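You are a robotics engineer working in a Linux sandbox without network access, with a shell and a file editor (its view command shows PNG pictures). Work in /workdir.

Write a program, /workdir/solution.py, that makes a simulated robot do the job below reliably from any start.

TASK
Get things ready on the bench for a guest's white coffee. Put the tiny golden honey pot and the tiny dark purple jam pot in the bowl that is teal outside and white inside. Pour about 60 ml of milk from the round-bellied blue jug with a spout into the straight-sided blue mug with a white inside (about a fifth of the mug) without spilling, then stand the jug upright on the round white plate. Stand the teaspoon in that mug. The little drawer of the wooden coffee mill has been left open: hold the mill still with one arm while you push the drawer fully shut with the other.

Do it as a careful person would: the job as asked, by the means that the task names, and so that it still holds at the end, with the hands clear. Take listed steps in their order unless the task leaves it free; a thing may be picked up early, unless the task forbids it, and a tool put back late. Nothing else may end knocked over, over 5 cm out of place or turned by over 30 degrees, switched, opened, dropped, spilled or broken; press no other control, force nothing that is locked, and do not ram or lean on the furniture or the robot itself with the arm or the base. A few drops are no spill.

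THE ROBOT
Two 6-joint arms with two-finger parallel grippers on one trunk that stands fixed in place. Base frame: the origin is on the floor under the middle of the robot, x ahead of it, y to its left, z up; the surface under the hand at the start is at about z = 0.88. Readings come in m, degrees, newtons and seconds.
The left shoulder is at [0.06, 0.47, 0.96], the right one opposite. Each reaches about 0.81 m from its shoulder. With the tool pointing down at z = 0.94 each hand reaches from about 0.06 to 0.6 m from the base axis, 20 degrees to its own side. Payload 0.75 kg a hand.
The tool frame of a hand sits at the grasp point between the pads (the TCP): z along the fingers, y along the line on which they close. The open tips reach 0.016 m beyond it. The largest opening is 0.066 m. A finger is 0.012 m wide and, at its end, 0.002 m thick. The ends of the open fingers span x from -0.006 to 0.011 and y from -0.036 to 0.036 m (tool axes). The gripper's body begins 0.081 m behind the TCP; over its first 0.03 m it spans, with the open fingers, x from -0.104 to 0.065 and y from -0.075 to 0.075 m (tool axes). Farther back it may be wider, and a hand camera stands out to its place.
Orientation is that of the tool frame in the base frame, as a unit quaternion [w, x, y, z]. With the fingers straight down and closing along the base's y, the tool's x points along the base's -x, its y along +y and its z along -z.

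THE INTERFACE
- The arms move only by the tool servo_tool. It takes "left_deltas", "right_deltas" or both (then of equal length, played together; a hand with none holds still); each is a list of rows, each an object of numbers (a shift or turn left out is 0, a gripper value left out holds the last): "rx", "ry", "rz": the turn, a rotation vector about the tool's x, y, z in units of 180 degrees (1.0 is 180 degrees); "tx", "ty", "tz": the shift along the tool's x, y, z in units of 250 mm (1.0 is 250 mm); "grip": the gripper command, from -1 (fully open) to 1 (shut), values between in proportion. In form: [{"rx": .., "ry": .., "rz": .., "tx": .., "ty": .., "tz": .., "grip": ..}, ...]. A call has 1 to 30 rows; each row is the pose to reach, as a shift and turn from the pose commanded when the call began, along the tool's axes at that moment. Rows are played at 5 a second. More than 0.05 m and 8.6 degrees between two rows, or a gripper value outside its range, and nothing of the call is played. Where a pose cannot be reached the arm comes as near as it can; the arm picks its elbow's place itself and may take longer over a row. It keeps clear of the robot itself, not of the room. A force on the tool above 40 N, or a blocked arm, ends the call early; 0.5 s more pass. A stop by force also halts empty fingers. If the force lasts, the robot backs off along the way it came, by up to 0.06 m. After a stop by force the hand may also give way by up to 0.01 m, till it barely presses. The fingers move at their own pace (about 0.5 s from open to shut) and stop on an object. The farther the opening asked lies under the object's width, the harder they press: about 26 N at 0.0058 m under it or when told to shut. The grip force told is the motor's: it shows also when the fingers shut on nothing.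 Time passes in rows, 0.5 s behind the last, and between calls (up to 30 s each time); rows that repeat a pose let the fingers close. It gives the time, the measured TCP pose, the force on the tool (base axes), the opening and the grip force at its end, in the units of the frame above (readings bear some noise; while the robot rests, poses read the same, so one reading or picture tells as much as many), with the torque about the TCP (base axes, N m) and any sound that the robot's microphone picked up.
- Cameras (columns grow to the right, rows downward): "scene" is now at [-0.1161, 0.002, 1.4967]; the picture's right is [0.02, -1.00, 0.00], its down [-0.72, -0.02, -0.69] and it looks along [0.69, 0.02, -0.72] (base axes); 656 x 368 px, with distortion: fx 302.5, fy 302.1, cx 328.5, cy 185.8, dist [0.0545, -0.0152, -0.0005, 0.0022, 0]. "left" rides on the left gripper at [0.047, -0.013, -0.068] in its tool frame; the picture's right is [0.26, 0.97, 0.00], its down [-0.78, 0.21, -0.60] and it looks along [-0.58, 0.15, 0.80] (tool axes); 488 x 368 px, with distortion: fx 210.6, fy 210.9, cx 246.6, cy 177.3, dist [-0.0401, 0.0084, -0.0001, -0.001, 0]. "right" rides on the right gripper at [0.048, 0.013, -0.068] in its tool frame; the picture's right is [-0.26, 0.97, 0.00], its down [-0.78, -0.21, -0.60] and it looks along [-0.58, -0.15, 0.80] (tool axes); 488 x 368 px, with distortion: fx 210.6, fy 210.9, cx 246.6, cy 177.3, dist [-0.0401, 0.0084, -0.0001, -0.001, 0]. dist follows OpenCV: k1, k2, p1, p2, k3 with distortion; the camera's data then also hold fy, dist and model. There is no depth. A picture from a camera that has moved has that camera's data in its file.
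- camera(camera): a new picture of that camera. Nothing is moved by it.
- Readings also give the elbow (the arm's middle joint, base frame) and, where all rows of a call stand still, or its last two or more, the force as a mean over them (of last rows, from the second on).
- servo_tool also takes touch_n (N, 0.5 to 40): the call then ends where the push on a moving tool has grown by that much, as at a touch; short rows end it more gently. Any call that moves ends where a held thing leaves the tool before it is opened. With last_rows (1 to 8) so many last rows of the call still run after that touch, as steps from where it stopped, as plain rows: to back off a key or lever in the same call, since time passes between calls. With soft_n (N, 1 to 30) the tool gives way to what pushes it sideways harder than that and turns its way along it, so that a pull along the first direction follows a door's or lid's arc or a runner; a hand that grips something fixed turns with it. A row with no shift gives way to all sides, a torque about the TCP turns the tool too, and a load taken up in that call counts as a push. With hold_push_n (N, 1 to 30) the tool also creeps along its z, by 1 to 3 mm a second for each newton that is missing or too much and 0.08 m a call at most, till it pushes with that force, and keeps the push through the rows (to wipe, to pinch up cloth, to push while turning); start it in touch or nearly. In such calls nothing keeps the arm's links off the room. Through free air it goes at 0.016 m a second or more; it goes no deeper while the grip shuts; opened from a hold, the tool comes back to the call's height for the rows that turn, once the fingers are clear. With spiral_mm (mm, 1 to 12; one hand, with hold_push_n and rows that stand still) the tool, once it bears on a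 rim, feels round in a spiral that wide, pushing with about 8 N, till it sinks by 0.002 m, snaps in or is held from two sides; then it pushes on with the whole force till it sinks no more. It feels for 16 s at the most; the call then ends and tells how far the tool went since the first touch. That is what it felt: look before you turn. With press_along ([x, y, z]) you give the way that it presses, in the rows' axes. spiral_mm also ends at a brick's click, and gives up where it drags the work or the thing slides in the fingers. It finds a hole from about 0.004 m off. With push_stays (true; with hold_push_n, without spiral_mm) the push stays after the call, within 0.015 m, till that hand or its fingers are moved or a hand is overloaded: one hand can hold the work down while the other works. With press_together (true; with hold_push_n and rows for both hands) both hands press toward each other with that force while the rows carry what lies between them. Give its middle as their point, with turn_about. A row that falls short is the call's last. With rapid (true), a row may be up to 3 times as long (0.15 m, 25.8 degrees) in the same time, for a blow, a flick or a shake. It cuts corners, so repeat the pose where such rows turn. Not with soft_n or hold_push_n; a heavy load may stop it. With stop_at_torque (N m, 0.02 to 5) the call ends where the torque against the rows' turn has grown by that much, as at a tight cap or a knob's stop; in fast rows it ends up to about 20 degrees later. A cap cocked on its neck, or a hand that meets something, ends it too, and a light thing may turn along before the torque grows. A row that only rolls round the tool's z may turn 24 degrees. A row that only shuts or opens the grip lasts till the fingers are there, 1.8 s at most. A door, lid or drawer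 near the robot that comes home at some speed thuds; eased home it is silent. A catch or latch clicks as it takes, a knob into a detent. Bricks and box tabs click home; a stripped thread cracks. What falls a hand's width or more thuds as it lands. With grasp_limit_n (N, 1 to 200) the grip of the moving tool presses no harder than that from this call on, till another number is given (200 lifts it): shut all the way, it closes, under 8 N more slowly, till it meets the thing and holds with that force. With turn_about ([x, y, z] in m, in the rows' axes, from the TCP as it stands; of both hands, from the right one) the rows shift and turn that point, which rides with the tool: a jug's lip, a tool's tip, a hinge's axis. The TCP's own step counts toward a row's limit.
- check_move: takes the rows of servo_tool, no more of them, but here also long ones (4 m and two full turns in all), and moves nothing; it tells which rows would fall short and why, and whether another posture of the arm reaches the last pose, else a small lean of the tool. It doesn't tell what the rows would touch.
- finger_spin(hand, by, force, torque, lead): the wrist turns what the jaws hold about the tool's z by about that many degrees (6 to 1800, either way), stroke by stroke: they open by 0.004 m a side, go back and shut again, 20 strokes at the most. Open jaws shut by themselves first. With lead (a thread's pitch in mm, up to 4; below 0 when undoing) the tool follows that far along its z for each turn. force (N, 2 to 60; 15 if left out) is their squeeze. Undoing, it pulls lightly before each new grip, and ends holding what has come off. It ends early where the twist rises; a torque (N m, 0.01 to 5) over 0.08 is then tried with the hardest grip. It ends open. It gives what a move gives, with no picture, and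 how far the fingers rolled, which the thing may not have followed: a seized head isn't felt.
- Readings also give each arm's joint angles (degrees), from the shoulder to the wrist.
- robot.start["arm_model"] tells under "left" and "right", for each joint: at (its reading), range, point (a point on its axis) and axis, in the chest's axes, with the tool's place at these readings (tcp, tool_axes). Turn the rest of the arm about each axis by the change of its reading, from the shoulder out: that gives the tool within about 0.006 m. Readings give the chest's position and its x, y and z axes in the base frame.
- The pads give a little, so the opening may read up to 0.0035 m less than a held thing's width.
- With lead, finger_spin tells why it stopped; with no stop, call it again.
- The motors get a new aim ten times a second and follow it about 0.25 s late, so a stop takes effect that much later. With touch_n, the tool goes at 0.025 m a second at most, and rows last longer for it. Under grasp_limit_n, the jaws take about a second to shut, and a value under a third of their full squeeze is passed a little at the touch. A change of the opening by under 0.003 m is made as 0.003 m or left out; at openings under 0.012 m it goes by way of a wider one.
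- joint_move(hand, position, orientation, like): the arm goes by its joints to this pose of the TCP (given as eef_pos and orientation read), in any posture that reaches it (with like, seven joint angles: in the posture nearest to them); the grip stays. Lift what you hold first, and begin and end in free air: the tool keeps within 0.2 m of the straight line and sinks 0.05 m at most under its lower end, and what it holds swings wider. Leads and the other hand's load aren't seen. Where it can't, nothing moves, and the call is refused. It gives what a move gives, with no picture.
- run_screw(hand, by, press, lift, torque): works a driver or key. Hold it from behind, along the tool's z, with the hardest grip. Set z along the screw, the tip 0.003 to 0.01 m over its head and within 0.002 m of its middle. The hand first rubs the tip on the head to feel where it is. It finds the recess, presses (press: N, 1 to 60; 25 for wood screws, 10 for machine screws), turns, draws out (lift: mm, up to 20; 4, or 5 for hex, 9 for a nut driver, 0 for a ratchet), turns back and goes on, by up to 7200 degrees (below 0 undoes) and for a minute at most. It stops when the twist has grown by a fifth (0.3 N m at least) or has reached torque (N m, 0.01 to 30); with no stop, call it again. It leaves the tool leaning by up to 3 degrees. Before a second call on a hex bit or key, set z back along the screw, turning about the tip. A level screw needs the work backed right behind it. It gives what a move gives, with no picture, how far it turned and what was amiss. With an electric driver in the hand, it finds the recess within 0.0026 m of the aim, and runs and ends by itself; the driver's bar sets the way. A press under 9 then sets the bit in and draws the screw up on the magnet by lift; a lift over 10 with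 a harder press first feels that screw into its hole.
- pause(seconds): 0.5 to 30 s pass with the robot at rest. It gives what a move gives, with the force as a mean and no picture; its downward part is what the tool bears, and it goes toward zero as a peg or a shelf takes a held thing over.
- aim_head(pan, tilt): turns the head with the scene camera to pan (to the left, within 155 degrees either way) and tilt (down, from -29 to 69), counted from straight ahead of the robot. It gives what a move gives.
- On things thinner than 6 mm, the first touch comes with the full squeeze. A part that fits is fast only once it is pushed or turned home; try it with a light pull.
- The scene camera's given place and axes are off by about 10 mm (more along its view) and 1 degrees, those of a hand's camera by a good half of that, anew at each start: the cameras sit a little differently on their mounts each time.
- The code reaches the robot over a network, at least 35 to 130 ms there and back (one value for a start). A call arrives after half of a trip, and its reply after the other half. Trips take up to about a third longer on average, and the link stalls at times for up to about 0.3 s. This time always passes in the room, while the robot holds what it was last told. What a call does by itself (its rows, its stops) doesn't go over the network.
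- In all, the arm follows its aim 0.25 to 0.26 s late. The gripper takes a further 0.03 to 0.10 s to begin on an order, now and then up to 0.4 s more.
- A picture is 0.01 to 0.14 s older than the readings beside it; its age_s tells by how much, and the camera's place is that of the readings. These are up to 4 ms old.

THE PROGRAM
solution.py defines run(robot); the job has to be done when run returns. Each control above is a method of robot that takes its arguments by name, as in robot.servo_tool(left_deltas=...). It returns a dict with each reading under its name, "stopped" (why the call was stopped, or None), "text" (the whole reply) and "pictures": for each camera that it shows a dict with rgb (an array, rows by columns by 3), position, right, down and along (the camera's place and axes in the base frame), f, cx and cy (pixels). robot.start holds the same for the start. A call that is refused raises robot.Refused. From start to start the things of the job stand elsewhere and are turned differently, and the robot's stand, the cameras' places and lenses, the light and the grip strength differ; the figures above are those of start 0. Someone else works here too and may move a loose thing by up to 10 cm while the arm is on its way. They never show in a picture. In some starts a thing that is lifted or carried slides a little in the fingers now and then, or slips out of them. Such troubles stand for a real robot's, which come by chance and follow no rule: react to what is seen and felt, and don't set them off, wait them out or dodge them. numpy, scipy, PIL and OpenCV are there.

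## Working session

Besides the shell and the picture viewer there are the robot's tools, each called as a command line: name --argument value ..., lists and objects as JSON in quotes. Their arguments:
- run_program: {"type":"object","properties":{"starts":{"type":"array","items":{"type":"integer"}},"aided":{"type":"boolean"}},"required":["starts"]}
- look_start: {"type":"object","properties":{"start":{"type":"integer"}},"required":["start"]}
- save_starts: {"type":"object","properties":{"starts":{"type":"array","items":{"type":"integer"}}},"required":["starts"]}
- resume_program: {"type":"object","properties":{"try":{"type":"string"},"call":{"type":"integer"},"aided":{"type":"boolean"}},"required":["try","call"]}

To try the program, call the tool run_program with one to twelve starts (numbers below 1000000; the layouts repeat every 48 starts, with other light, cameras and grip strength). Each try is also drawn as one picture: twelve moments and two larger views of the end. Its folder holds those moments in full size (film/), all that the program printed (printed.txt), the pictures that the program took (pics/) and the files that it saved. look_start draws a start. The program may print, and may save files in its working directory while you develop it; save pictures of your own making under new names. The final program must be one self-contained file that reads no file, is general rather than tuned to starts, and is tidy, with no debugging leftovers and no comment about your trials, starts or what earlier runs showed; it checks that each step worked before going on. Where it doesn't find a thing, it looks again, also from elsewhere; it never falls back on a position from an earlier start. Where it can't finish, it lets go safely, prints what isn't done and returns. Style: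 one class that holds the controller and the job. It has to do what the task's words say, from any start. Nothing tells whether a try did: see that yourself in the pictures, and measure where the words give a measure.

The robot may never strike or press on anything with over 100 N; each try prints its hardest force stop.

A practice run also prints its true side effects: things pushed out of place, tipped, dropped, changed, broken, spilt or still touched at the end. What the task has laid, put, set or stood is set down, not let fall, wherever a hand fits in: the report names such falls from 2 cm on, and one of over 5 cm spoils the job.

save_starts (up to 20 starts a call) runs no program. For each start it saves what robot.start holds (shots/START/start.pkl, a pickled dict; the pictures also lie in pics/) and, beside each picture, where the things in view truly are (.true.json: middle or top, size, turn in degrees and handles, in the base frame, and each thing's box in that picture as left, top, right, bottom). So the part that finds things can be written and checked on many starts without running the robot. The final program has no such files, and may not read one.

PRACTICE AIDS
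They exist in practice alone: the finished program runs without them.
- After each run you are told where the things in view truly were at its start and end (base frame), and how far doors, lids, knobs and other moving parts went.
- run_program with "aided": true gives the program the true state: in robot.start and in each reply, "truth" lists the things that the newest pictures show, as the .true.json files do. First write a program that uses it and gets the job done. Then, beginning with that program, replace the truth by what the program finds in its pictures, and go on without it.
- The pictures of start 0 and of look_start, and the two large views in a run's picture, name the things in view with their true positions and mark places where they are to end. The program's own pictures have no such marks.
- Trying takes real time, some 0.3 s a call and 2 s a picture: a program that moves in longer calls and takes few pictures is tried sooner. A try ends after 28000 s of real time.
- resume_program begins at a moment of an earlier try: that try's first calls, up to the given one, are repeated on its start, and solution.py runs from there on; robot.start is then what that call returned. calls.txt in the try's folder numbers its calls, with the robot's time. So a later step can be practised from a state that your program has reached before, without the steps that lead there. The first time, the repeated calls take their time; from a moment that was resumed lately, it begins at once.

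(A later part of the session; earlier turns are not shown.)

```bash
cd /workdir; ls runs/044_start225 | head -100
```

```text
calls.txt
clutter.png
film
film.png
log.txt
ov_001_left.jpg
ov_002_right.jpg
ov_003_scene.jpg
ov_004_scene.jpg
ov_005_left.jpg
ov_006_right.jpg
ov_007_scene.jpg
ov_008_left.jpg
ov_009_right.jpg
ov_010_scene.jpg
ov_011_left.jpg
ov_012_right.jpg
ov_013_scene.jpg
ov_014_left.jpg
ov_015_right.jpg
ov_016_left.jpg
ov_017_left.jpg
ov_018_left.jpg
ov_019_left.jpg
ov_020_left.jpg
ov_021_left.jpg
ov_022_left.jpg
ov_023_scene.jpg
ov_024_left.jpg
ov_025_left.jpg
ov_026_left.jpg
ov_027_left.jpg
ov_028_left.jpg
ov_029_left.jpg
ov_030_left.jpg
ov_031_scene.jpg
ov_032_right.jpg
ov_033_right.jpg
ov_034_right.jpg
ov_035_right.jpg
ov_036_right.jpg
ov_037_right.jpg
ov_038_right.jpg
ov_039_scene.jpg
ov_040_scene.jpg
ov_041_left.jpg
ov_042_right.jpg
ov_043_scene.jpg
ov_044_left.jpg
ov_045_right.jpg
ov_046_scene.jpg
ov_047_left.jpg
ov_048_right.jpg
ov_049_scene.jpg
ov_050_scene.jpg
ov_051_left.jpg
ov_052_right.jpg
ov_053_scene.jpg
ov_054_left.jpg
ov_055_right.jpg
ov_056_scene.jpg
ov_057_left.jpg
ov_058_right.jpg
ov_059_scene.jpg
ov_060_scene.jpg
ov_061_left.jpg
ov_062_right.jpg
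ov_063_scene.jpg
ov_064_left.jpg
ov_065_right.jpg
ov_066_scene.jpg
ov_067_left.jpg
ov_068_right.jpg
ov_069_scene.jpg
ov_070_scene.jpg
ov_071_left.jpg
ov_072_right.jpg
ov_073_scene.jpg
ov_074_left.jpg
ov_075_right.jpg
ov_076_scene.jpg
ov_077_left.jpg
ov_078_right.jpg
ov_079_scene.jpg
ov_080_scene.jpg
ov_081_left.jpg
ov_082_right.jpg
ov_083_scene.jpg
ov_084_left.jpg
ov_085_right.jpg
ov_086_scene.jpg
ov_087_left.jpg
ov_088_right.jpg
ov_089_scene.jpg
ov_090_scene.jpg
ov_091_left.jpg
ov_092_right.jpg
ov_093_scene.jpg
ov_094_left.jpg
ov_095_right.jpg
```

```bash
cd /workdir/dev; cat src/f_job.py
```

```text
    # ------------------------------------------------------------------ the pots

    def lettering(self, view, name):
        """The share of dark marks where a pot's lid should be; the bare bowl has none."""
        lid = self.project(view, moved(self.pose(name), ring(0.017, 0.041)))
        inside = (self.paint([Record(pixels=lid)], view.size) >= 0) & ~self.screen(view)
        size = int(0.4 * np.ptp(lid, axis=0).max()) | 1
        marks = cv2.morphologyEx(2 * np.log(view.shade[..., 2]), cv2.MORPH_BLACKHAT, np.ones((size, size))) > 0.25
        self.debug("check", view, name, marks[inside].sum() / (inside.sum() + 1))
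        return marks[inside].sum() / (inside.sum() + 1)

    def put_pot(self, name):
        """Stand a pot in the bowl, to one side of the middle and across from a pot that is there."""
        if self.things[name].holder == "bowl":
            return
        self.glance(name, "bowl")
        heading, lean, roll = grid(np.arange(24) * 15 * DEG, np.array([0, 15, 30]) * DEG, (0, np.pi))
        grip = Record(grasps=fingertips(0, 0.017, heading, lean, roll), costs=0.004 * lean,
                      opening=OPEN, widths=(0.03, 0.047))
        sides, offset = np.arange(8) * 45 * DEG, 0.019
        for other in self.known():
            if self.things[other].holder == "bowl":
                x, y = self.own_pose(other)[:2, 3]
                sides, offset = np.arctan2(-y, -x) + np.zeros(1), np.clip(0.044 - np.hypot(x, y), 0.015, 0.028)
        side, spin = grid(sides, np.arange(12) * 30 * DEG)
        goals = turn("z", side) @ shift(offset, 0, BOWL_FLOOR) @ turn("z", spin)
        hand = self.move(name, grip, Record(holder="bowl", goals=goals, costs=0.0, above=0.08, opening=0.054))
        if self.lettering(self.look(hand), name) < 0.06:
            self.forget(name)
            raise RuntimeError(f"the {name} is not in the bowl")

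    # ------------------------------------------------------------------ the milk

    def pouring(self, azimuth, skew, tilt):
        """The jug's pose with its lip over the mug: its foot swung up toward an azimuth, its spout turned by skew."""
        tilts = np.array([36, 42, 50, 60, 80]) * DEG
        back, above = (np.interp(tilt, tilts, row) * MM for row in ((12, 9, 6, 5, 5), (53, 48, 39, 29, 23)))
        return (shift(*self.pose("mug")[:3, 3]) @ turn("z", azimuth) @ shift(back, 0, MUG_RIM + above)
                @ turn("y", -np.asarray(tilt)) @ turn("z", skew) @ shift(*-JUG_LIP))

    def pour_merits(self, grasps):
        """Ways to pour (azimuth, skew), and the merit of each grasp (rows) for each of them (columns)."""
        ways = grid(np.arange(36) * 10 * DEG, np.arange(-32, 33, 8) * DEG)
        stations = self.pouring(*ways[..., None], np.array([78, 36, 50, 64]) * DEG)
        gaps = self.load_gaps("right", "jug", grasps, stations, 0.006)
        merits = np.min([self.merit("right", stations[:, i] @ grasps[:, None], gaps + 0.003) for i in (0, 1)], 0)
        return ways.T, np.where(gaps > 0, merits - 0.012 * np.abs(ways[1]), -1)

    def check_unhooked(self):
        """Neither the jug nor the drawer can be moved while the drawer's handle runs through the jug's."""
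        if {"jug", "mill"} <= set(self.known()) and self.things["jug"].holder is None:
            if self.distance(moved(self.pose("jug"), JUG_LOOP[None]), ["drawer"], clutter=False)[0] < 0.008:
                raise RuntimeError("the handles of the jug and the drawer are hooked into each other")

    def take_jug(self):
        """Take the jug by its handle in the right hand; if need be, first turn it on the bench by its neck."""
        if self.held("right") == "jug" and self.width("right") < 0.02:
            return
        self.check_unhooked()
        heading, lean, roll = grid(np.r_[-40:41:20, 140:221:20] * DEG, np.array([5, 20, 35, 45]) * DEG, (0, np.pi))
        neck = Record(grasps=fingertips(0, 0.08, heading, lean, roll) @ shift(z=0.004), opening=OPEN,
                      costs=0.002 * np.abs(np.sin(heading)) + 0.002 * lean, widths=(0.05, 0.064))
        lean = np.array([17, 22, 26]) * DEG
        grasps = fingertips(0.0395, 0.0552 - 0.008 * lean, np.pi, lean, np.pi)
        prospects = self.pour_merits(grasps)[1].max(1) - 0.02 * np.abs(lean - 22 * DEG)
        self.debug("note", "prospects", prospects.round(4))
        if prospects.max() < -0.5:
            raise RuntimeError("the mug is out of reach")
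        handle = Record(grasps=grasps, opening=0.03, costs=prospects.max() - prospects, widths=(0.002, 0.016))

        def merits(stands):
            elbows = np.nan_to_num(self.solve("right", shift(z=0.03) @ stands[:, None] @ grasps)[..., 2])
            return self.grasp_merits("right", "jug", stands, handle) - 0.025 * ramp(elbows, 52 * DEG, 28 * DEG)

        for least in (0.002, -0.008):
            if self.things["jug"].holder not in HANDS and merits(self.pose("jug")[None]).max() > least:
                break
            self.rearrange("jug", neck, lambda stands: merits(stands).max(1))
            self.park("left")
        choices = merits(self.pose("jug")[None])[0]
        self.debug("note", "handle grasps", choices.round(4))
        if choices.max() < -0.5:
            raise RuntimeError("the jug's handle is out of reach")
        self.pick("right", "jug", grasps[choices.argmax()], handle)

    @staticmethod
    def plate_place():
        x, y, heading = grid((-0.015, 0, 0.015), (-0.015, 0, 0.015), np.arange(24) * 15 * DEG)
        return Record(holder="plate", goals=shift(x, y, PLATE_FLOOR) @ turn("z", heading),
                      costs=0.15 * np.hypot(x, y), above=0.05, opening=0.03)

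    def check_jug(self):
        """Look at the held jug. If it has slid till it dangles from the fingertips, lay it on the plate."""
        self.check_load("right")
        if self.look("right").seen.get("jug", 0) < 0.7 and self.width("right") > 0.0105:
            self.assume("jug", self.own_pose("jug") @ shift(*JUG_DANGLE), 0, 0, holder="right")
            self.park("left")
            self.set_down("jug", self.plate_place())
            self.forget("jug")
            raise RuntimeError("the jug has swung down in the fingers")

    def watch_post(self, stations):
        """The merit and pose of the left hand that keeps off the jug's stations and sees past the first into the mug."""
        mug, later = self.pose("mug")[:3, 3], self.tool_for("jug", stations)
        heading, roll, pitch, distance = grid(np.arange(24) * 15 * DEG, np.arange(8) * 45 * DEG,
                                              np.array([-25, -10, 5]) * DEG, (0.16, 0.2, 0.25, 0.3))
        eyes = (shift(*mug) @ shift(z=MUG_RIM) @ pointing(heading, 30 * DEG, roll) @ shift(z=-distance)
                @ turn("x", pitch))
        poses = eyes @ np.linalg.inv(self.mount["left"])
        gaps = self.clearance("left", poses, OPEN, later=later)
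        free = gaps > 0.003
        if not free.any():
            return -1.0, None
        around = heading[free, None] + np.linspace(-50, 50, 7) * DEG
        marks = mug + np.stack(np.broadcast_arrays(np.cos(around), np.sin(around), 0.6), -1) * MUG_RADIUS
        rays = marks[..., None, :] + (eyes[free, None, :3, 3] - marks)[..., None, :] * np.linspace(0.3, 1, 9)[:, None]
        centres, radii = self.arm_balls("right", self.solve("right", later[0]), 0.006, self.load("right"))
        clear = (np.linalg.norm(rays[..., None, :] - centres, axis=-1) - radii).min((-1, -2)) > 0.004
        x, y, z = (np.linalg.inv(eyes[free]) @ stations[0] @ shift(z=0.06))[:, :3, 3].T
        jug_aside = ramp(np.hypot(0.5 * x, y + 0.35 * z) / z, 0.35, 0.7)
        merits = (self.merit("left", poses[free], gaps[free] / 2) - 0.04 * distance[free] - 0.006 * jug_aside
                  - 0.03 * ramp(clear.mean(1), 0.9, 0))
        return merits.max(), poses[free][merits.argmax()]

    def plan_pour(self):
        """The way to pour with the jug as it is held, and the left hand's post for watching."""
        ways, merits = self.pour_merits(np.linalg.inv(self.own_pose("jug"))[None])
        plans = []
        for i in np.argsort(-merits[0])[:16]:
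            if merits[0, i] > -0.5:
                merit, post = self.watch_post(self.pouring(*ways[i], np.array([36, 56, 76]) * DEG))
                plans.append((merits[0, i] + merit, ways[i], post))
        merit, way, post = max(plans, key=lambda plan: plan[0], default=(-1, None, None))
        if merit < -0.5:
            raise RuntimeError("there is no room to pour")
        self.debug("note", "pour plan", round(merit, 4), way / DEG, post[:3, 3].round(3))
        return way, post

    def mug_wall(self, view, heights, span):
        """The log colours of the mug's far inner wall, by height (rows) and way round, and where they are in sight."""
        mug = self.pose("mug")
        eye = moved(np.linalg.inv(mug), view.pose[None, :3, 3])[0]
        around = np.arctan2(-eye[1], -eye[0]) + np.arange(-span, span + DEG, 2.5 * DEG)
        wall = np.stack(np.broadcast_arrays(MUG_RADIUS * np.cos(around), MUG_RADIUS * np.sin(around), heights[:, None]), -1)
        mouth = wall + (eye - wall) * (MUG_RIM - wall[..., 2:]) / (eye[2] - wall[..., 2:])
        pixels = self.project(view, moved(mug, wall.reshape(-1, 3))).reshape(wall.shape[:2] + (2,))
        clear = np.hypot(mouth[..., 0], mouth[..., 1]) < MUG_RADIUS - 0.001
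        clear &= self.sample(np.float32(~self.misleading(view, "mug")), pixels) > 0.9
        return 2 * np.log(self.sample(view.shade, pixels) + 1e-3), clear

    def milk_in_mug(self, view, least, most):
        """Millilitres in the mug, between two bounds, by the line that the milk draws on the wall; None without one."""
        heights = np.arange(5, 45, 0.5) * MM
        colours, clear = self.mug_wall(view, heights, 60 * DEG)
        clear = clear[:-4] & clear[4:]
        steps = np.abs(cv2.blur((colours[:-4] - colours[4:]).mean(-1) * clear, (7, 1)))
        strength = (np.minimum(steps, 0.2) * clear).sum(1) / (clear.sum(1) + 8)
        volumes = (heights[2:-2] - MUG_FLOOR) * np.pi * MUG_RADIUS ** 2 * 1e6
        self.debug("milk", view, heights[strength.argmax() + 2], strength, clear)
        strength[(volumes < least) | (volumes > most)] = 0
        return volumes[strength.argmax()] if strength.max() > 0.035 else None

    def tip_jug(self, way, tilt, pace):
        tilts = np.linspace(tilt_of(self.pose("jug")), tilt, 40)[1:]
        self.follow("right", self.tool_for("jug", self.pouring(*way, tilts)), pace)

    def pour_portion(self, way, tilt):
        """Tip the jug so far, let the milk run, tip it back and measure what the mug holds."""
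        try:
            self.tip_jug(way, tilt, 0.4)
            self.now = self.robot.pause(seconds=2.5)
            self.check_load("right")
            self.look("right")
            reached = tilt_of(self.pose("jug"))
        finally:
            self.tip_jug(way, min(REST_TILT, tilt_of(self.pose("jug"))), 0.6)
        self.now = self.robot.pause(seconds=1)
        before, degrees = self.poured.ml, max(reached - self.poured.tilt, 0) / DEG
        ml = self.milk_in_mug(self.look("left", "mug", 0.5, loads=False), before - 5, before + 7 * degrees + 20)
        if ml is None:
            ml = before + 4.5 * degrees * (before > 5)
        self.poured = Record(ml=max(ml, before), last=max(ml - before, 0), tilt=max(reached, self.poured.tilt))
        self.debug("note", "portion", round(tilt / DEG, 1), round(reached / DEG, 1), round(ml))

    def pour_milk(self):
        """Pour in portions while the left hand's camera sees the milk rise.

        Each portion tips the jug farther by what is missing, less the tail that the last one left to run.
        """
        self.glance("jug", "mug")
        self.park("left")
        self.take_jug()
        way, post = self.plan_pour()
        self.travel("right", self.tool_for("jug", self.pouring(*way, REST_TILT)))
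        self.check_jug()
        self.travel("left", post)
        self.look("left", "mug", 8.0)
        self.settle("right", self.tool_for("jug", self.pouring(*way, REST_TILT)), 0.003)
        tilts = np.arange(50, 92) * DEG
        for _ in range(12):
            gaps = self.clearance("right", self.tool_for("jug", self.pouring(*way, tilts)), 0.006, self.load("right"))
            limit = tilts[np.cumsum(gaps < -0.004) == 0].max(initial=0)
            if self.poured.ml > MILK_ML - 5 or self.poured.tilt > limit - 1.5 * DEG:
                break
            step = np.clip((MILK_ML - self.poured.ml - 0.3 * self.poured.last) / 6.5, 0.3, 7.5) * DEG
            self.pour_portion(way, min(self.poured.tilt + step, limit))
            self.check_jug()
        self.park("left")
        if self.poured.ml < MILK_ML - 10:
            raise RuntimeError(f"the mug holds only {self.poured.ml:.0f} ml")
        print(f"The mug holds about {self.poured.ml:.0f} ml of milk.")

    def put_jug(self):
        """Stand the jug on the plate."""
        if self.things["jug"].holder == "plate":
            return
        self.glance("jug", "plate")
        self.take_jug()
        self.set_down("jug", self.plate_place())
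        self.loosen("jug", (4, 4, 0), 3)
        view = self.register(self.view("right"), ["plate", "jug"])
        self.debug("note", "jug on plate", (self.own_pose("jug")[:3, 3] / MM).round(), round(tilt_of(self.pose("jug")) / DEG))
        if "jug" in view.gone or tilt_of(self.pose("jug")) > 15 * DEG:
            self.forget("jug")
            raise RuntimeError("the jug does not stand on the plate")

    # ------------------------------------------------------------------ the spoon

    def streak_in_mug(self, view):
        """How much darker than the white wall beside it something narrow in the mug is."""
        colours, clear = self.mug_wall(view, np.arange(30, 84) * MM, 90 * DEG)
        marks = cv2.morphologyEx(np.where(clear, colours[..., 2], np.float32(-9)), cv2.MORPH_BLACKHAT, np.ones((1, 19)))
        self.debug("check", view, "spoon", np.sort((marks * clear).max(1))[-4])
        return np.sort((marks * clear).max(1))[-4]

    @staticmethod
    def spoon_grip(alongs, leans, opening):
        """Pinches of the lying spoon's handle, at places along it (mm) and with leans toward its bowl (degrees)."""
        along, lean, roll = grid(np.array(alongs) * MM, np.array(leans) * DEG, (0, np.pi))
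        return Record(grasps=fingertips(along, 0.0005 + 0.005 * np.abs(np.sin(lean)), 0.0, lean, roll),
                      costs=0.001 * roll + 0.1 * np.abs(along + 0.086), opening=opening, widths=(0.0006, 0.013))

    def free_spoon(self, grip, place):
        """Lay the spoon where there is room for one of the grasps that can take it to its place."""
        def merits(stands):
            options = []
            for hand in HANDS:
                prospects = self.place_merits(hand, "spoon", grip.grasps, place).max(1)
                best = np.argsort(-prospects)[:6]
                good = Record(grasps=grip.grasps[best], costs=-prospects[best], opening=grip.opening)
                options.append(self.grasp_merits(hand, "spoon", stands, good))
            return np.max(options, (0, 2))

        self.rearrange("spoon", self.spoon_grip(range(-100, -29, 10), range(-45, 46, 15), 0.019), merits)

    def put_spoon(self):
        """Take the spoon near the end of its handle and stand it in the mug, bowl down, leaning away from the mill."""
        if self.things["spoon"].holder == "mug":
            return
        self.glance("spoon", "mug")
        grip = self.spoon_grip((-86, -76), (0, 15, 30, 40, 50), 0.026)
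        side, lean, spin = grid(np.arange(12) * 30 * DEG, np.array([8, 15]) * DEG, np.arange(8) * 45 * DEG)
        goals = turn("z", side) @ shift(z=MUG_FLOOR + 0.003) @ turn("y", np.pi / 2 + lean) @ turn("x", spin)
        ends = (self.pose("mug") @ turn("z", side) @ shift(0.045, 0, 0.11))[:, :3, 3]
        room = self.distance(ends, {"mill"} & set(self.known()), clutter=False).clip(0, 0.25)
        place = Record(holder="mug", goals=goals @ shift(*-SPOON_TIP), costs=-0.01 * lean - 0.06 * room,
                       above=0.1, opening=0.03)
        if self.things["spoon"].holder is None and self.choose_grasp("spoon", grip, place)[0] < -0.5:
            self.free_spoon(grip, place)
        hand = self.move("spoon", grip, place)
        if self.streak_in_mug(self.look(hand)) < 0.25:
            self.park(hand)
            if self.streak_in_mug(self.register(self.view("scene"))) < 0.17:
                self.forget("spoon")
                raise RuntimeError("the spoon is not in the mug")

    # ------------------------------------------------------------------ the mill

    @staticmethod
    def pushing(gap, along, heading, lean, roll, steeper):
        """Fingertips on the drawer's front while it is open by a gap; the wider it is open, the steeper they stand."""
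        return shift(y=-DRAWER_FRONT - gap) @ fingertips(along, 0.061, heading, lean - steeper * ramp(gap, 0, 0.08), roll)

    def before_push(self, push):
        return shift(z=0.02) @ self.pushing(self.drawer_gap() + 0.02, *push)

    def drawer_pushes(self):
        """Ways for shut fingers to bear on the drawer's front and pass over its handle, and their costs."""
        pushes = grid((-0.029, 0, 0.029), np.r_[15:166:15] * DEG, np.r_[40:81:10] * DEG, np.arange(8) * 45 * DEG,
                      (0, 25 * DEG))
        along, heading, lean, roll, steeper = pushes
        balls = np.r_[FINGER_BALLS[1:], FINGER_BALLS[1:] * (1, -1, 1, 1)]
        poses = self.pose("mill") @ self.pushing(self.drawer_gap(), along, heading, lean, roll, 0)
        gaps = (self.distance(moved(poses, balls[:, :3]), ["drawer"], clutter=False) - balls[:, 3]).min(1)
        costs = (0.1 * np.abs(along) - 0.008 * np.sin(heading) * np.sin(lean - steeper / 2)
                 + 0.014 * ramp(gaps, 0.008, 0))
        return pushes[:, gaps > 0], costs[gaps > 0]

    @staticmethod
    def mill_holds():
        """Pinches of the hopper's rim and of the lid's corners: the grasps, where to check their room, and costs."""
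        side, slant, heading, lean, roll = grid(np.arange(24) * 15 * DEG, np.array([5, 17, 29]) * DEG,
                                                (np.pi / 2, -np.pi / 2), np.r_[0:61:15] * DEG, (0, np.pi))
        rims = (turn("z", side) @ shift(HOPPER_RADIUS, 0, HOPPER_RIM) @ turn("y", slant)
                @ fingertips(0, -0.003, heading, lean, roll) @ shift(z=0.01 / np.cos(lean)))
        costs = 0.01 * np.abs(slant - 17 * DEG) + 0.002 * lean
        side, heading, lean, roll = grid(np.r_[45:360:90] * DEG, np.r_[-45:46:15] * DEG, np.r_[60:91:10] * DEG,
                                         (np.pi / 2, -np.pi / 2))
        corners = turn("z", side) @ fingertips(MILL_CORNER, MILL_LID, np.pi + heading, lean, roll)
        return (np.r_[rims, corners], np.r_[rims, corners @ shift(z=-0.016)],
                np.r_[costs, 0.012 + 0.003 * np.abs(heading) - 0.004 * lean])

    def plan_mill(self, opening):
        """Which hand holds the mill and how, and which pushes the drawer and how."""
        holds, checks, hold_costs = self.mill_holds()
        pushes, push_costs = self.drawer_pushes()
        mill, plans = self.pose("mill"), []
        stations = mill @ ([self.pushing(gap, *pushes) for gap in np.linspace(0.009, self.drawer_gap() + 0.01, 4)]
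                           + [self.before_push(pushes)])
        for holder, pusher in (HANDS, HANDS[::-1]):
            home = mill @ self.pushing(-0.008, *pushes)
            reached = np.flatnonzero(~np.isnan(self.solve(pusher, home)[:, 0]))
            gaps = self.clearance(pusher, stations[:, reached], 0.0, near=("drawer",)).min(0)
            merits = np.where(gaps > 0, self.merit(pusher, home[reached], gaps) - push_costs[reached], -1)
            hold_gaps = self.grasp_gaps(holder, mill @ checks, opening, ())
            free = np.flatnonzero(hold_gaps > 0)
            for i in np.argsort(-merits)[:40:3]:
                if merits[i] > -0.5 and len(free):
                    poses = mill @ holds[free]
                    gaps = self.clearance(holder, poses, opening, near=("mill",), later=stations[:, reached[i]])
                    gaps = np.minimum(gaps, 2 * hold_gaps[free])
                    totals = np.where(gaps > 0, merits[i] + self.merit(holder, poses, gaps) - hold_costs[free], -1)
                    plans.append((totals.max(), holder, holds[free[totals.argmax()]], pusher, pushes[:, reached[i]]))
        plan = max(plans, key=lambda plan: plan[0], default=(-1,))
        if plan[0] < -0.5:
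            raise RuntimeError("there is no room for both hands at the mill")
        self.debug("note", "mill plan", round(plan[0], 4), plan[1], plan[2][:3, 2:].T.round(3).tolist(), plan[4][0], (plan[4][1:] / DEG).round())
        return plan[1:]

    def track_mill(self, hand, doubt=2):
        """The mill's pose by a new view, if it may have shifted by so many millimetres and degrees."""
        self.loosen("mill", (doubt, doubt, 0), (0, 0, doubt))
        self.look(hand)
        return self.pose("mill")

    def push_home(self, holder, pusher, push):
        """Ease the drawer in, step by step, till it holds the fingers back or the mill begins to give way."""
        self.opening[pusher] = 0.0
        gap = self.drawer_gap() + 0.008
        self.travel(pusher, self.pose("mill") @ self.before_push(push), 0.004)
        self.reach(pusher, self.track_mill(pusher) @ self.pushing(gap, *push), 0.002)
        self.settle(pusher, self.track_mill(pusher) @ self.pushing(gap, *push), 0.002)
        mill = self.track_mill(holder)
        for goal in np.array([45, 28, 19, 12, 6, 3, 0, -2.5, -5, -8]) * MM:
            if goal < gap:
                self.follow(pusher, mill @ self.pushing(np.linspace(gap, goal, 8)[1:], *push),
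                            0.15 if goal > 0.02 else 0.05, free=goal > 0.015)
                gap = goal
                self.set_drawer(max(gap, 0))
                front = self.track_mill(holder) @ shift(y=-DRAWER_FRONT)
                given = (np.linalg.inv(mill) @ front)[1, 3] + DRAWER_FRONT
                ahead = -(np.linalg.inv(front) @ self.tool(pusher) @ shift(*TIP))[1, 3]
                self.debug("note", "pushed", round(goal, 4), "given", round(given, 4), "ahead", round(ahead, 4), "z", round((self.tool(pusher) @ shift(*TIP))[2, 3] - BENCH, 4))
                if given > 0.004 or (ahead < 0.005 and (given > 0.0015 or ahead - goal > 0.006)):
                    break
        self.set_drawer(0)
        self.slide(pusher, shift(z=0.007) @ mill @ self.pushing(gap + 0.005, *push), 0.1, free=False)
        self.slide(pusher, shift(z=0.014) @ mill @ self.pushing(max(gap, 0) + 0.018, *push), 0.3, free=False)

    def shut_drawer(self):
        """Hold the mill by its hopper or its lid and push the drawer home with the other hand's fingertips."""
        self.survey("mill")
        self.check_unhooked()
        pinch = Record(opening=0.034, widths=(0.0005, 0.02))
        holder, hold, pusher, push = self.plan_mill(pinch.opening)
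        self.clasp(holder, "mill", hold, pinch)
        self.track_mill(holder, 4)
        self.push_home(holder, pusher, push)
        self.debug("shot", pusher, "mill")
        self.grip(holder, pinch.opening)
        self.withdraw(holder)
        self.survey("mill")
        self.debug("note", "drawer gap", round(self.drawer_gap(), 4))
        if self.drawer_gap() > 0.018:
            raise RuntimeError("the drawer is still open")

    # ------------------------------------------------------------------ the whole job

    def recover(self):
        """After a mishap: forget what has slipped out, and draw empty hands back from what they touch."""
        for hand in HANDS:
            name = self.held(hand)
            if name and self.width(hand) < self.least_width[hand]:
                self.forget(name)
            if not self.held(hand) and self.clearance(hand, self.tool(hand)[None], self.width(hand))[0] < 0.015:
                self.grip(hand, max(self.opening[hand], min(self.width(hand) + 0.02, OPEN)))
                self.withdraw(hand)

    def put_aside(self):
        """Stand whatever the hands hold on the bench."""
        for hand in filter(self.held, HANDS):
            self.set_down(self.held(hand), self.bench_place(self.held(hand), min(self.width(hand) + 0.024, OPEN)))

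    def attempt(self, action, tries):
        """Do a step, with new tries after mishaps; tells whether it got done.

        When the same mishap keeps coming back, the last try starts with empty hands.
        """
        troubles, repeats = [], 0
        while len(troubles) < tries and repeats < 4:
            try:
                if troubles:
                    self.recover()
                if repeats == 3:
                    self.put_aside()
                action()
                return True
            except (RuntimeError, self.robot.Refused) as trouble:
                troubles.append(str(trouble))
                repeats, self.troubled = troubles.count(troubles[-1]), True
                self.debug("note", "TROUBLE", trouble)
                if repeats == 1:
                    print(f"At {self.now['time']:.0f} s: {trouble}.")
        return False

    def begin(self):
        for hand in HANDS:
            self.view(hand, self.robot.start["pictures"][hand])
        for hand in HANDS:
            self.place_joints(hand, self.solve(hand, self.lookout(hand)))

    def finish(self):
        for hand in sorted(HANDS, key=lambda hand: self.tool(hand)[0, 3]):
            self.park(hand)

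    def run(self):
        steps = {"put the honey pot in the bowl": lambda: self.put_pot("honey"),
                 "put the jam pot in the bowl": lambda: self.put_pot("jam"),
                 "pour the milk": self.pour_milk,
                 "stand the jug on the plate": self.put_jug,
                 "stand the teaspoon in the mug": self.put_spoon,
                 "shut the mill's drawer": self.shut_drawer}
        self.attempt(self.begin, 2)
        undone = []
        for description, step in steps.items():
            self.debug("note", "STEP", description)
            if not self.attempt(step, 7):
                undone.append(description)
                self.attempt(self.recover, 1)
                self.attempt(self.put_aside, 3)
        self.attempt(self.finish, 3)
        print("Not done: " + "; ".join(undone) + "." if undone else "All done.")


def run(robot):
    CoffeeJob(robot).run()
```

```bash
cd /workdir/dev; cat src/e_handling.py
```

```text
    # ------------------------------------------------------------------ finding, picking and placing

    def glance(self, *needed):
        """Check the things' places with the head's camera, and survey the bench if anything is amiss."""
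        if not set(needed) <= set(self.known()) or self.troubled or self.register(self.view("scene")).gone:
            self.survey(*needed)

    def survey(self, *needed):
        """Bring the things' places up to date; look again, from elsewhere, for needed ones that are missing."""
        free, self.troubled = [hand for hand in HANDS if self.held(hand) is None], False
        for name in self.doubted:
            self.search([self.view("scene")], name)
        for pan, tilt, closer in ((0, 46, 0.0), (20, 50, 0.12), (-20, 50, 0.2)):
            for hand in HANDS:
                self.park(hand, closer * (hand in free))
            if np.abs(np.subtract(self.now["head pan, tilt"], (pan, tilt))).max() > 1:
                self.now = self.robot.aim_head(pan=pan, tilt=tilt)
            for name in self.doubted:
                self.things[name].pose = None
            self.doubted.clear()
            views = [self.view(camera) for camera in ["scene"] + free]
            self.locate(views)
            if self.known():
                self.map_clutter(views[0])
            self.debug("places")
            missing = [name for name in needed if name not in self.known()]
            if not missing:
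                return
        raise RuntimeError("cannot find the " + " and the ".join(missing))

    def look(self, hand, name=None, doubt_mm=2.0, loads=True, insist=True):
        """Fit a hand's near view to the thing that it goes for, and with loads anew to what the hands carry.

        With insist, the step is broken off if that thing is gone.
        """
        if name is not None:
            self.loosen(name, (doubt_mm, doubt_mm, 0), (0, 0, doubt_mm / 3 * (self.things[name].turns > 1)))
        for load in filter(None, map(self.held, HANDS * loads)):
            self.loosen(load, 2, (1.5, 2.5, 1.5))
        view = self.register(self.view(hand))
        if insist and name in view.gone:
            self.miss(name)
        return view

    def miss(self, name):
        """Break off for a thing that isn't seen in its place, unless a search has already confirmed that place."""
        place, before = self.pose(name)[:3, 3], self.missed.get(name, np.inf)
        self.missed[name] = place
        if np.linalg.norm(place - before) > 0.015:
            self.doubted.add(name)
            raise RuntimeError(f"the {name} is not where it was")

    def grasp_gaps(self, hand, poses, opening, near):
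        """The least clearance at tool poses and on the way in to them."""
        gaps = self.clearance(hand, poses, opening, near=near)
        for back in (0.03, 0.065):
            good = gaps > 0
            gaps[good] = np.minimum(gaps[good], self.clearance(hand, poses[good] @ shift(z=-back), opening, near=near))
        return gaps

    def load_gaps(self, hand, name, grasps, stations, opening):
        """The least clearance of each grasp (rows) for each series (columns) of stations of the held thing."""
        gaps = np.ones((len(grasps), len(stations)))
        owns = np.broadcast_to(np.linalg.inv(grasps)[:, None], gaps.shape + (4, 4))
        for station in np.moveaxis(stations, 1, 0):
            good = gaps > 0
            poses = (station @ grasps[:, None])[good]
            gaps[good] = np.minimum(gaps[good], self.clearance(hand, poses, opening, (name, owns[good])))
        return gaps

    def merit(self, hand, poses, gaps):
        """How good tool poses are: room enough, an elbow that isn't stretched and a short way there."""
        q = np.nan_to_num(self.solve(hand, poses), nan=-9.0)
        strokes = np.abs(q - self.joints(hand)).max(-1)
        return np.minimum(gaps, ROOM) - 0.001 * strokes - 0.012 * ramp(q[..., 2], 46 * DEG, 22 * DEG)

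    def grasp_merits(self, hand, name, stands, grip):
        """The merit of each of a grip's grasps (columns) on a thing at each of some poses (rows)."""
        poses = stands[:, None] @ grip.grasps
        gaps = self.grasp_gaps(hand, poses, grip.opening, (name, "bench"))
        return np.where(gaps > 0, self.merit(hand, poses, gaps) - grip.costs, -1)

    def place_merits(self, hand, name, grasps, place):
        """The merit of each grasp (rows) for each of a place's goals (columns)."""
        goals = self.frame(place.holder) @ place.goals
        poses = goals @ grasps[:, None]
        gaps = self.load_gaps(hand, name, grasps, shift(z=place.above) @ goals[:, None], place.opening)
        free = gaps > 0
        gaps[free] = np.minimum(gaps[free], self.grasp_gaps(hand, poses[free], place.opening, (name, "bench")))
        return np.where(gaps > 0, self.merit(hand, poses, gaps) - place.costs, -1)

    def choose_grasp(self, name, grip, place):
        """The merit, hand and grasp that suit best, both where a thing is and at the place where it is to go."""
        options = []
        for hand in HANDS:
            merits = self.grasp_merits(hand, name, self.pose(name)[None], grip)[0]
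            best = np.argsort(-merits)[:30]
            merits = merits[best] + self.place_merits(hand, name, grip.grasps[best], place).max(1, initial=-1)
            options.append((merits.max(), hand, grip.grasps[best[merits.argmax()]]))
        return max(options, key=lambda option: option[0])

    def clasp(self, hand, name, grasp, grip):
        """Go in to a grasp by sight and close the fingers on the thing."""
        self.opening[hand] = grip.opening
        self.travel(hand, self.pose(name) @ grasp @ shift(z=-0.065))
        if name not in self.look(hand, name, 8.0).seen:
            self.miss(name)
        for back in (0.03, 0.0):
            goal = self.pose(name) @ grasp @ shift(z=-back)
            aside = np.linalg.inv(self.tool(hand)) @ goal
            if np.hypot(*aside[:2, 3]) > 0.003:
                self.reach(hand, goal @ shift(z=-aside[2, 3]), tolerance=0.002)
            self.reach(hand, goal)
            self.look(hand, name, 1.5, insist=back > 0)
        self.settle(hand, self.pose(name) @ grasp, 0.002)
        self.grip(hand, 0.0)
        self.least_width[hand] = grip.widths[0]
        self.debug("note", "gripped", name, self.width(hand), self.now[hand + "_gripper_force"])
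        if not grip.widths[0] < self.width(hand) < grip.widths[1]:
            self.grip(hand, grip.opening)
            self.doubted.add(name)
            raise RuntimeError(f"the {name} is not between the fingers")

    def lift_off(self, hand):
        """Raise a thing that has just been grasped; first draw it out from under whatever overhangs it."""
        length, heading = grid((0.0, 0.015, 0.03), np.arange(12) * 30 * DEG)
        share, height = np.array([(0.5, 0), (1, 0), (1, 0.01), (1, 0.02), (1, 0.03), (1, 0.045)]).T[..., None]
        poses = shift(share * length * np.cos(heading), share * length * np.sin(heading), height) @ self.tool(hand)
        gaps = self.clearance(hand, poses, self.width(hand), self.load(hand), near=("bench",)).clip(max=0.008)
        best = 0
        if gaps[:, 0].min() < min(gaps[0, 0] - 0.002, 0.003):
            best = np.argmax(gaps[0] + gaps[1:].min(0) - 0.1 * length)
            self.debug("note", "lift off", self.held(hand), length[best], round(heading[best] / DEG), gaps[:, 0].round(3), gaps[:, best].round(3))
            self.slide(hand, shift(z=0.003) @ poses[1, best], 0.15, free=False)
        self.slide(hand, poses[4, best], 0.3)

    def pick(self, hand, name, grasp, grip):
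        """Take a thing, lift it off and see how it sits in the hand."""
        self.clasp(hand, name, grasp, grip)
        self.things[name].taken_from = self.pose(name)[:3, 3]
        self.assume(name, np.linalg.inv(self.tool(hand)) @ self.pose(name), (1, 2, 1), 1.5, holder=hand)
        self.lift_off(hand)
        self.check_load(hand)
        self.look(hand)

    def check_load(self, hand):
        if self.width(hand) < self.least_width[hand]:
            raise RuntimeError(f"the {self.held(hand)} has slipped out")

    def tool_for(self, name, pose):
        """The tool pose that puts a held thing at a pose."""
        return pose @ np.linalg.inv(self.own_pose(name))

    def set_down(self, name, place):
        """Carry a held thing to the best of a place's goals, lower it by sight and let it go."""
        hand = self.things[name].holder
        merits = self.place_merits(hand, name, np.linalg.inv(self.own_pose(name))[None], place)[0]
        if merits.max(initial=-1) < -0.5:
            raise RuntimeError(f"there is no room to set the {name} down")

        def over(height):
            return self.tool_for(name, shift(z=height) @ self.frame(place.holder) @ place.goals[merits.argmax()])

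        self.travel(hand, over(place.above))
        self.look(hand, place.holder, 8.0)
        self.settle(hand, over(place.above), 0.004)
        self.reach(hand, over(0.012), tolerance=0.003)
        self.look(hand, place.holder)
        self.settle(hand, over(0.012), 0.0015)
        self.check_load(hand)
        self.slide(hand, over(-0.002), 0.12, free=False)
        pose = np.linalg.inv(self.frame(place.holder)) @ self.pose(name)
        self.debug("note", "set down", name, (pose[:3, 3] / MM).round(1), pose[:3, 2].round(2))
        self.grip(hand, place.opening)
        self.assume(name, pose, (3, 3, 1), (1, 1, 3), place.holder)
        self.withdraw(hand)

    def move(self, name, grip, place):
        """Take a thing, unless it is in a hand already, and set it down at a place."""
        if self.things[name].holder not in HANDS:
            merit, hand, grasp = self.choose_grasp(name, grip, place)
            self.debug("note", "choose", name, hand, round(merit, 4), (grasp[:3, 2]).round(2), (grasp[:3, 0]).round(2))
            if merit < -0.5:
                raise RuntimeError(f"no hand has room to move the {name}")
            self.pick(hand, name, grasp, grip)
        hand = self.things[name].holder
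        self.set_down(name, place)
        return hand

    def bench_place(self, name, opening):
        """Free places on the bench round a thing; nearer ones cost less."""
        steps = np.array([-105, -70, -45, -30, -15, 0, 15, 30, 45, 70, 105]) * MM
        x, y, heading = grid(steps, steps, np.arange(18) * 20 * DEG)
        thing = self.things[name]
        here = thing.taken_from if thing.holder in HANDS else self.pose(name)[:3, 3]
        goals = shift(here[0] + x, here[1] + y, BENCH) @ turn("z", heading)
        centres = moved(goals, thing.balls[:, :3])
        gaps = (self.distance(centres, self.others(name)) - thing.balls[:, 3]).min(1)
        inside = np.median(centres[..., 0], 1) - self.bench_front
        free = (gaps > 0.012) & (inside > -0.005)
        costs = 0.04 * np.hypot(x, y) + 0.004 * ramp(gaps, 0.03, 0.012) + 0.004 * ramp(inside, 0.02, -0.005)
        return Record(holder=None, goals=goals[free], costs=costs[free], above=0.04, opening=opening)

    def rearrange(self, name, grip, merits):
        """Move a thing on the bench to where it has the best merits for what comes next."""
        place = self.bench_place(name, grip.opening)
        place.costs = place.costs - 2 * merits(place.goals)
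        best = np.argsort(place.costs)[:80]
        place.goals, place.costs = place.goals[best], place.costs[best]
        self.look(self.move(name, grip, place), name)
```

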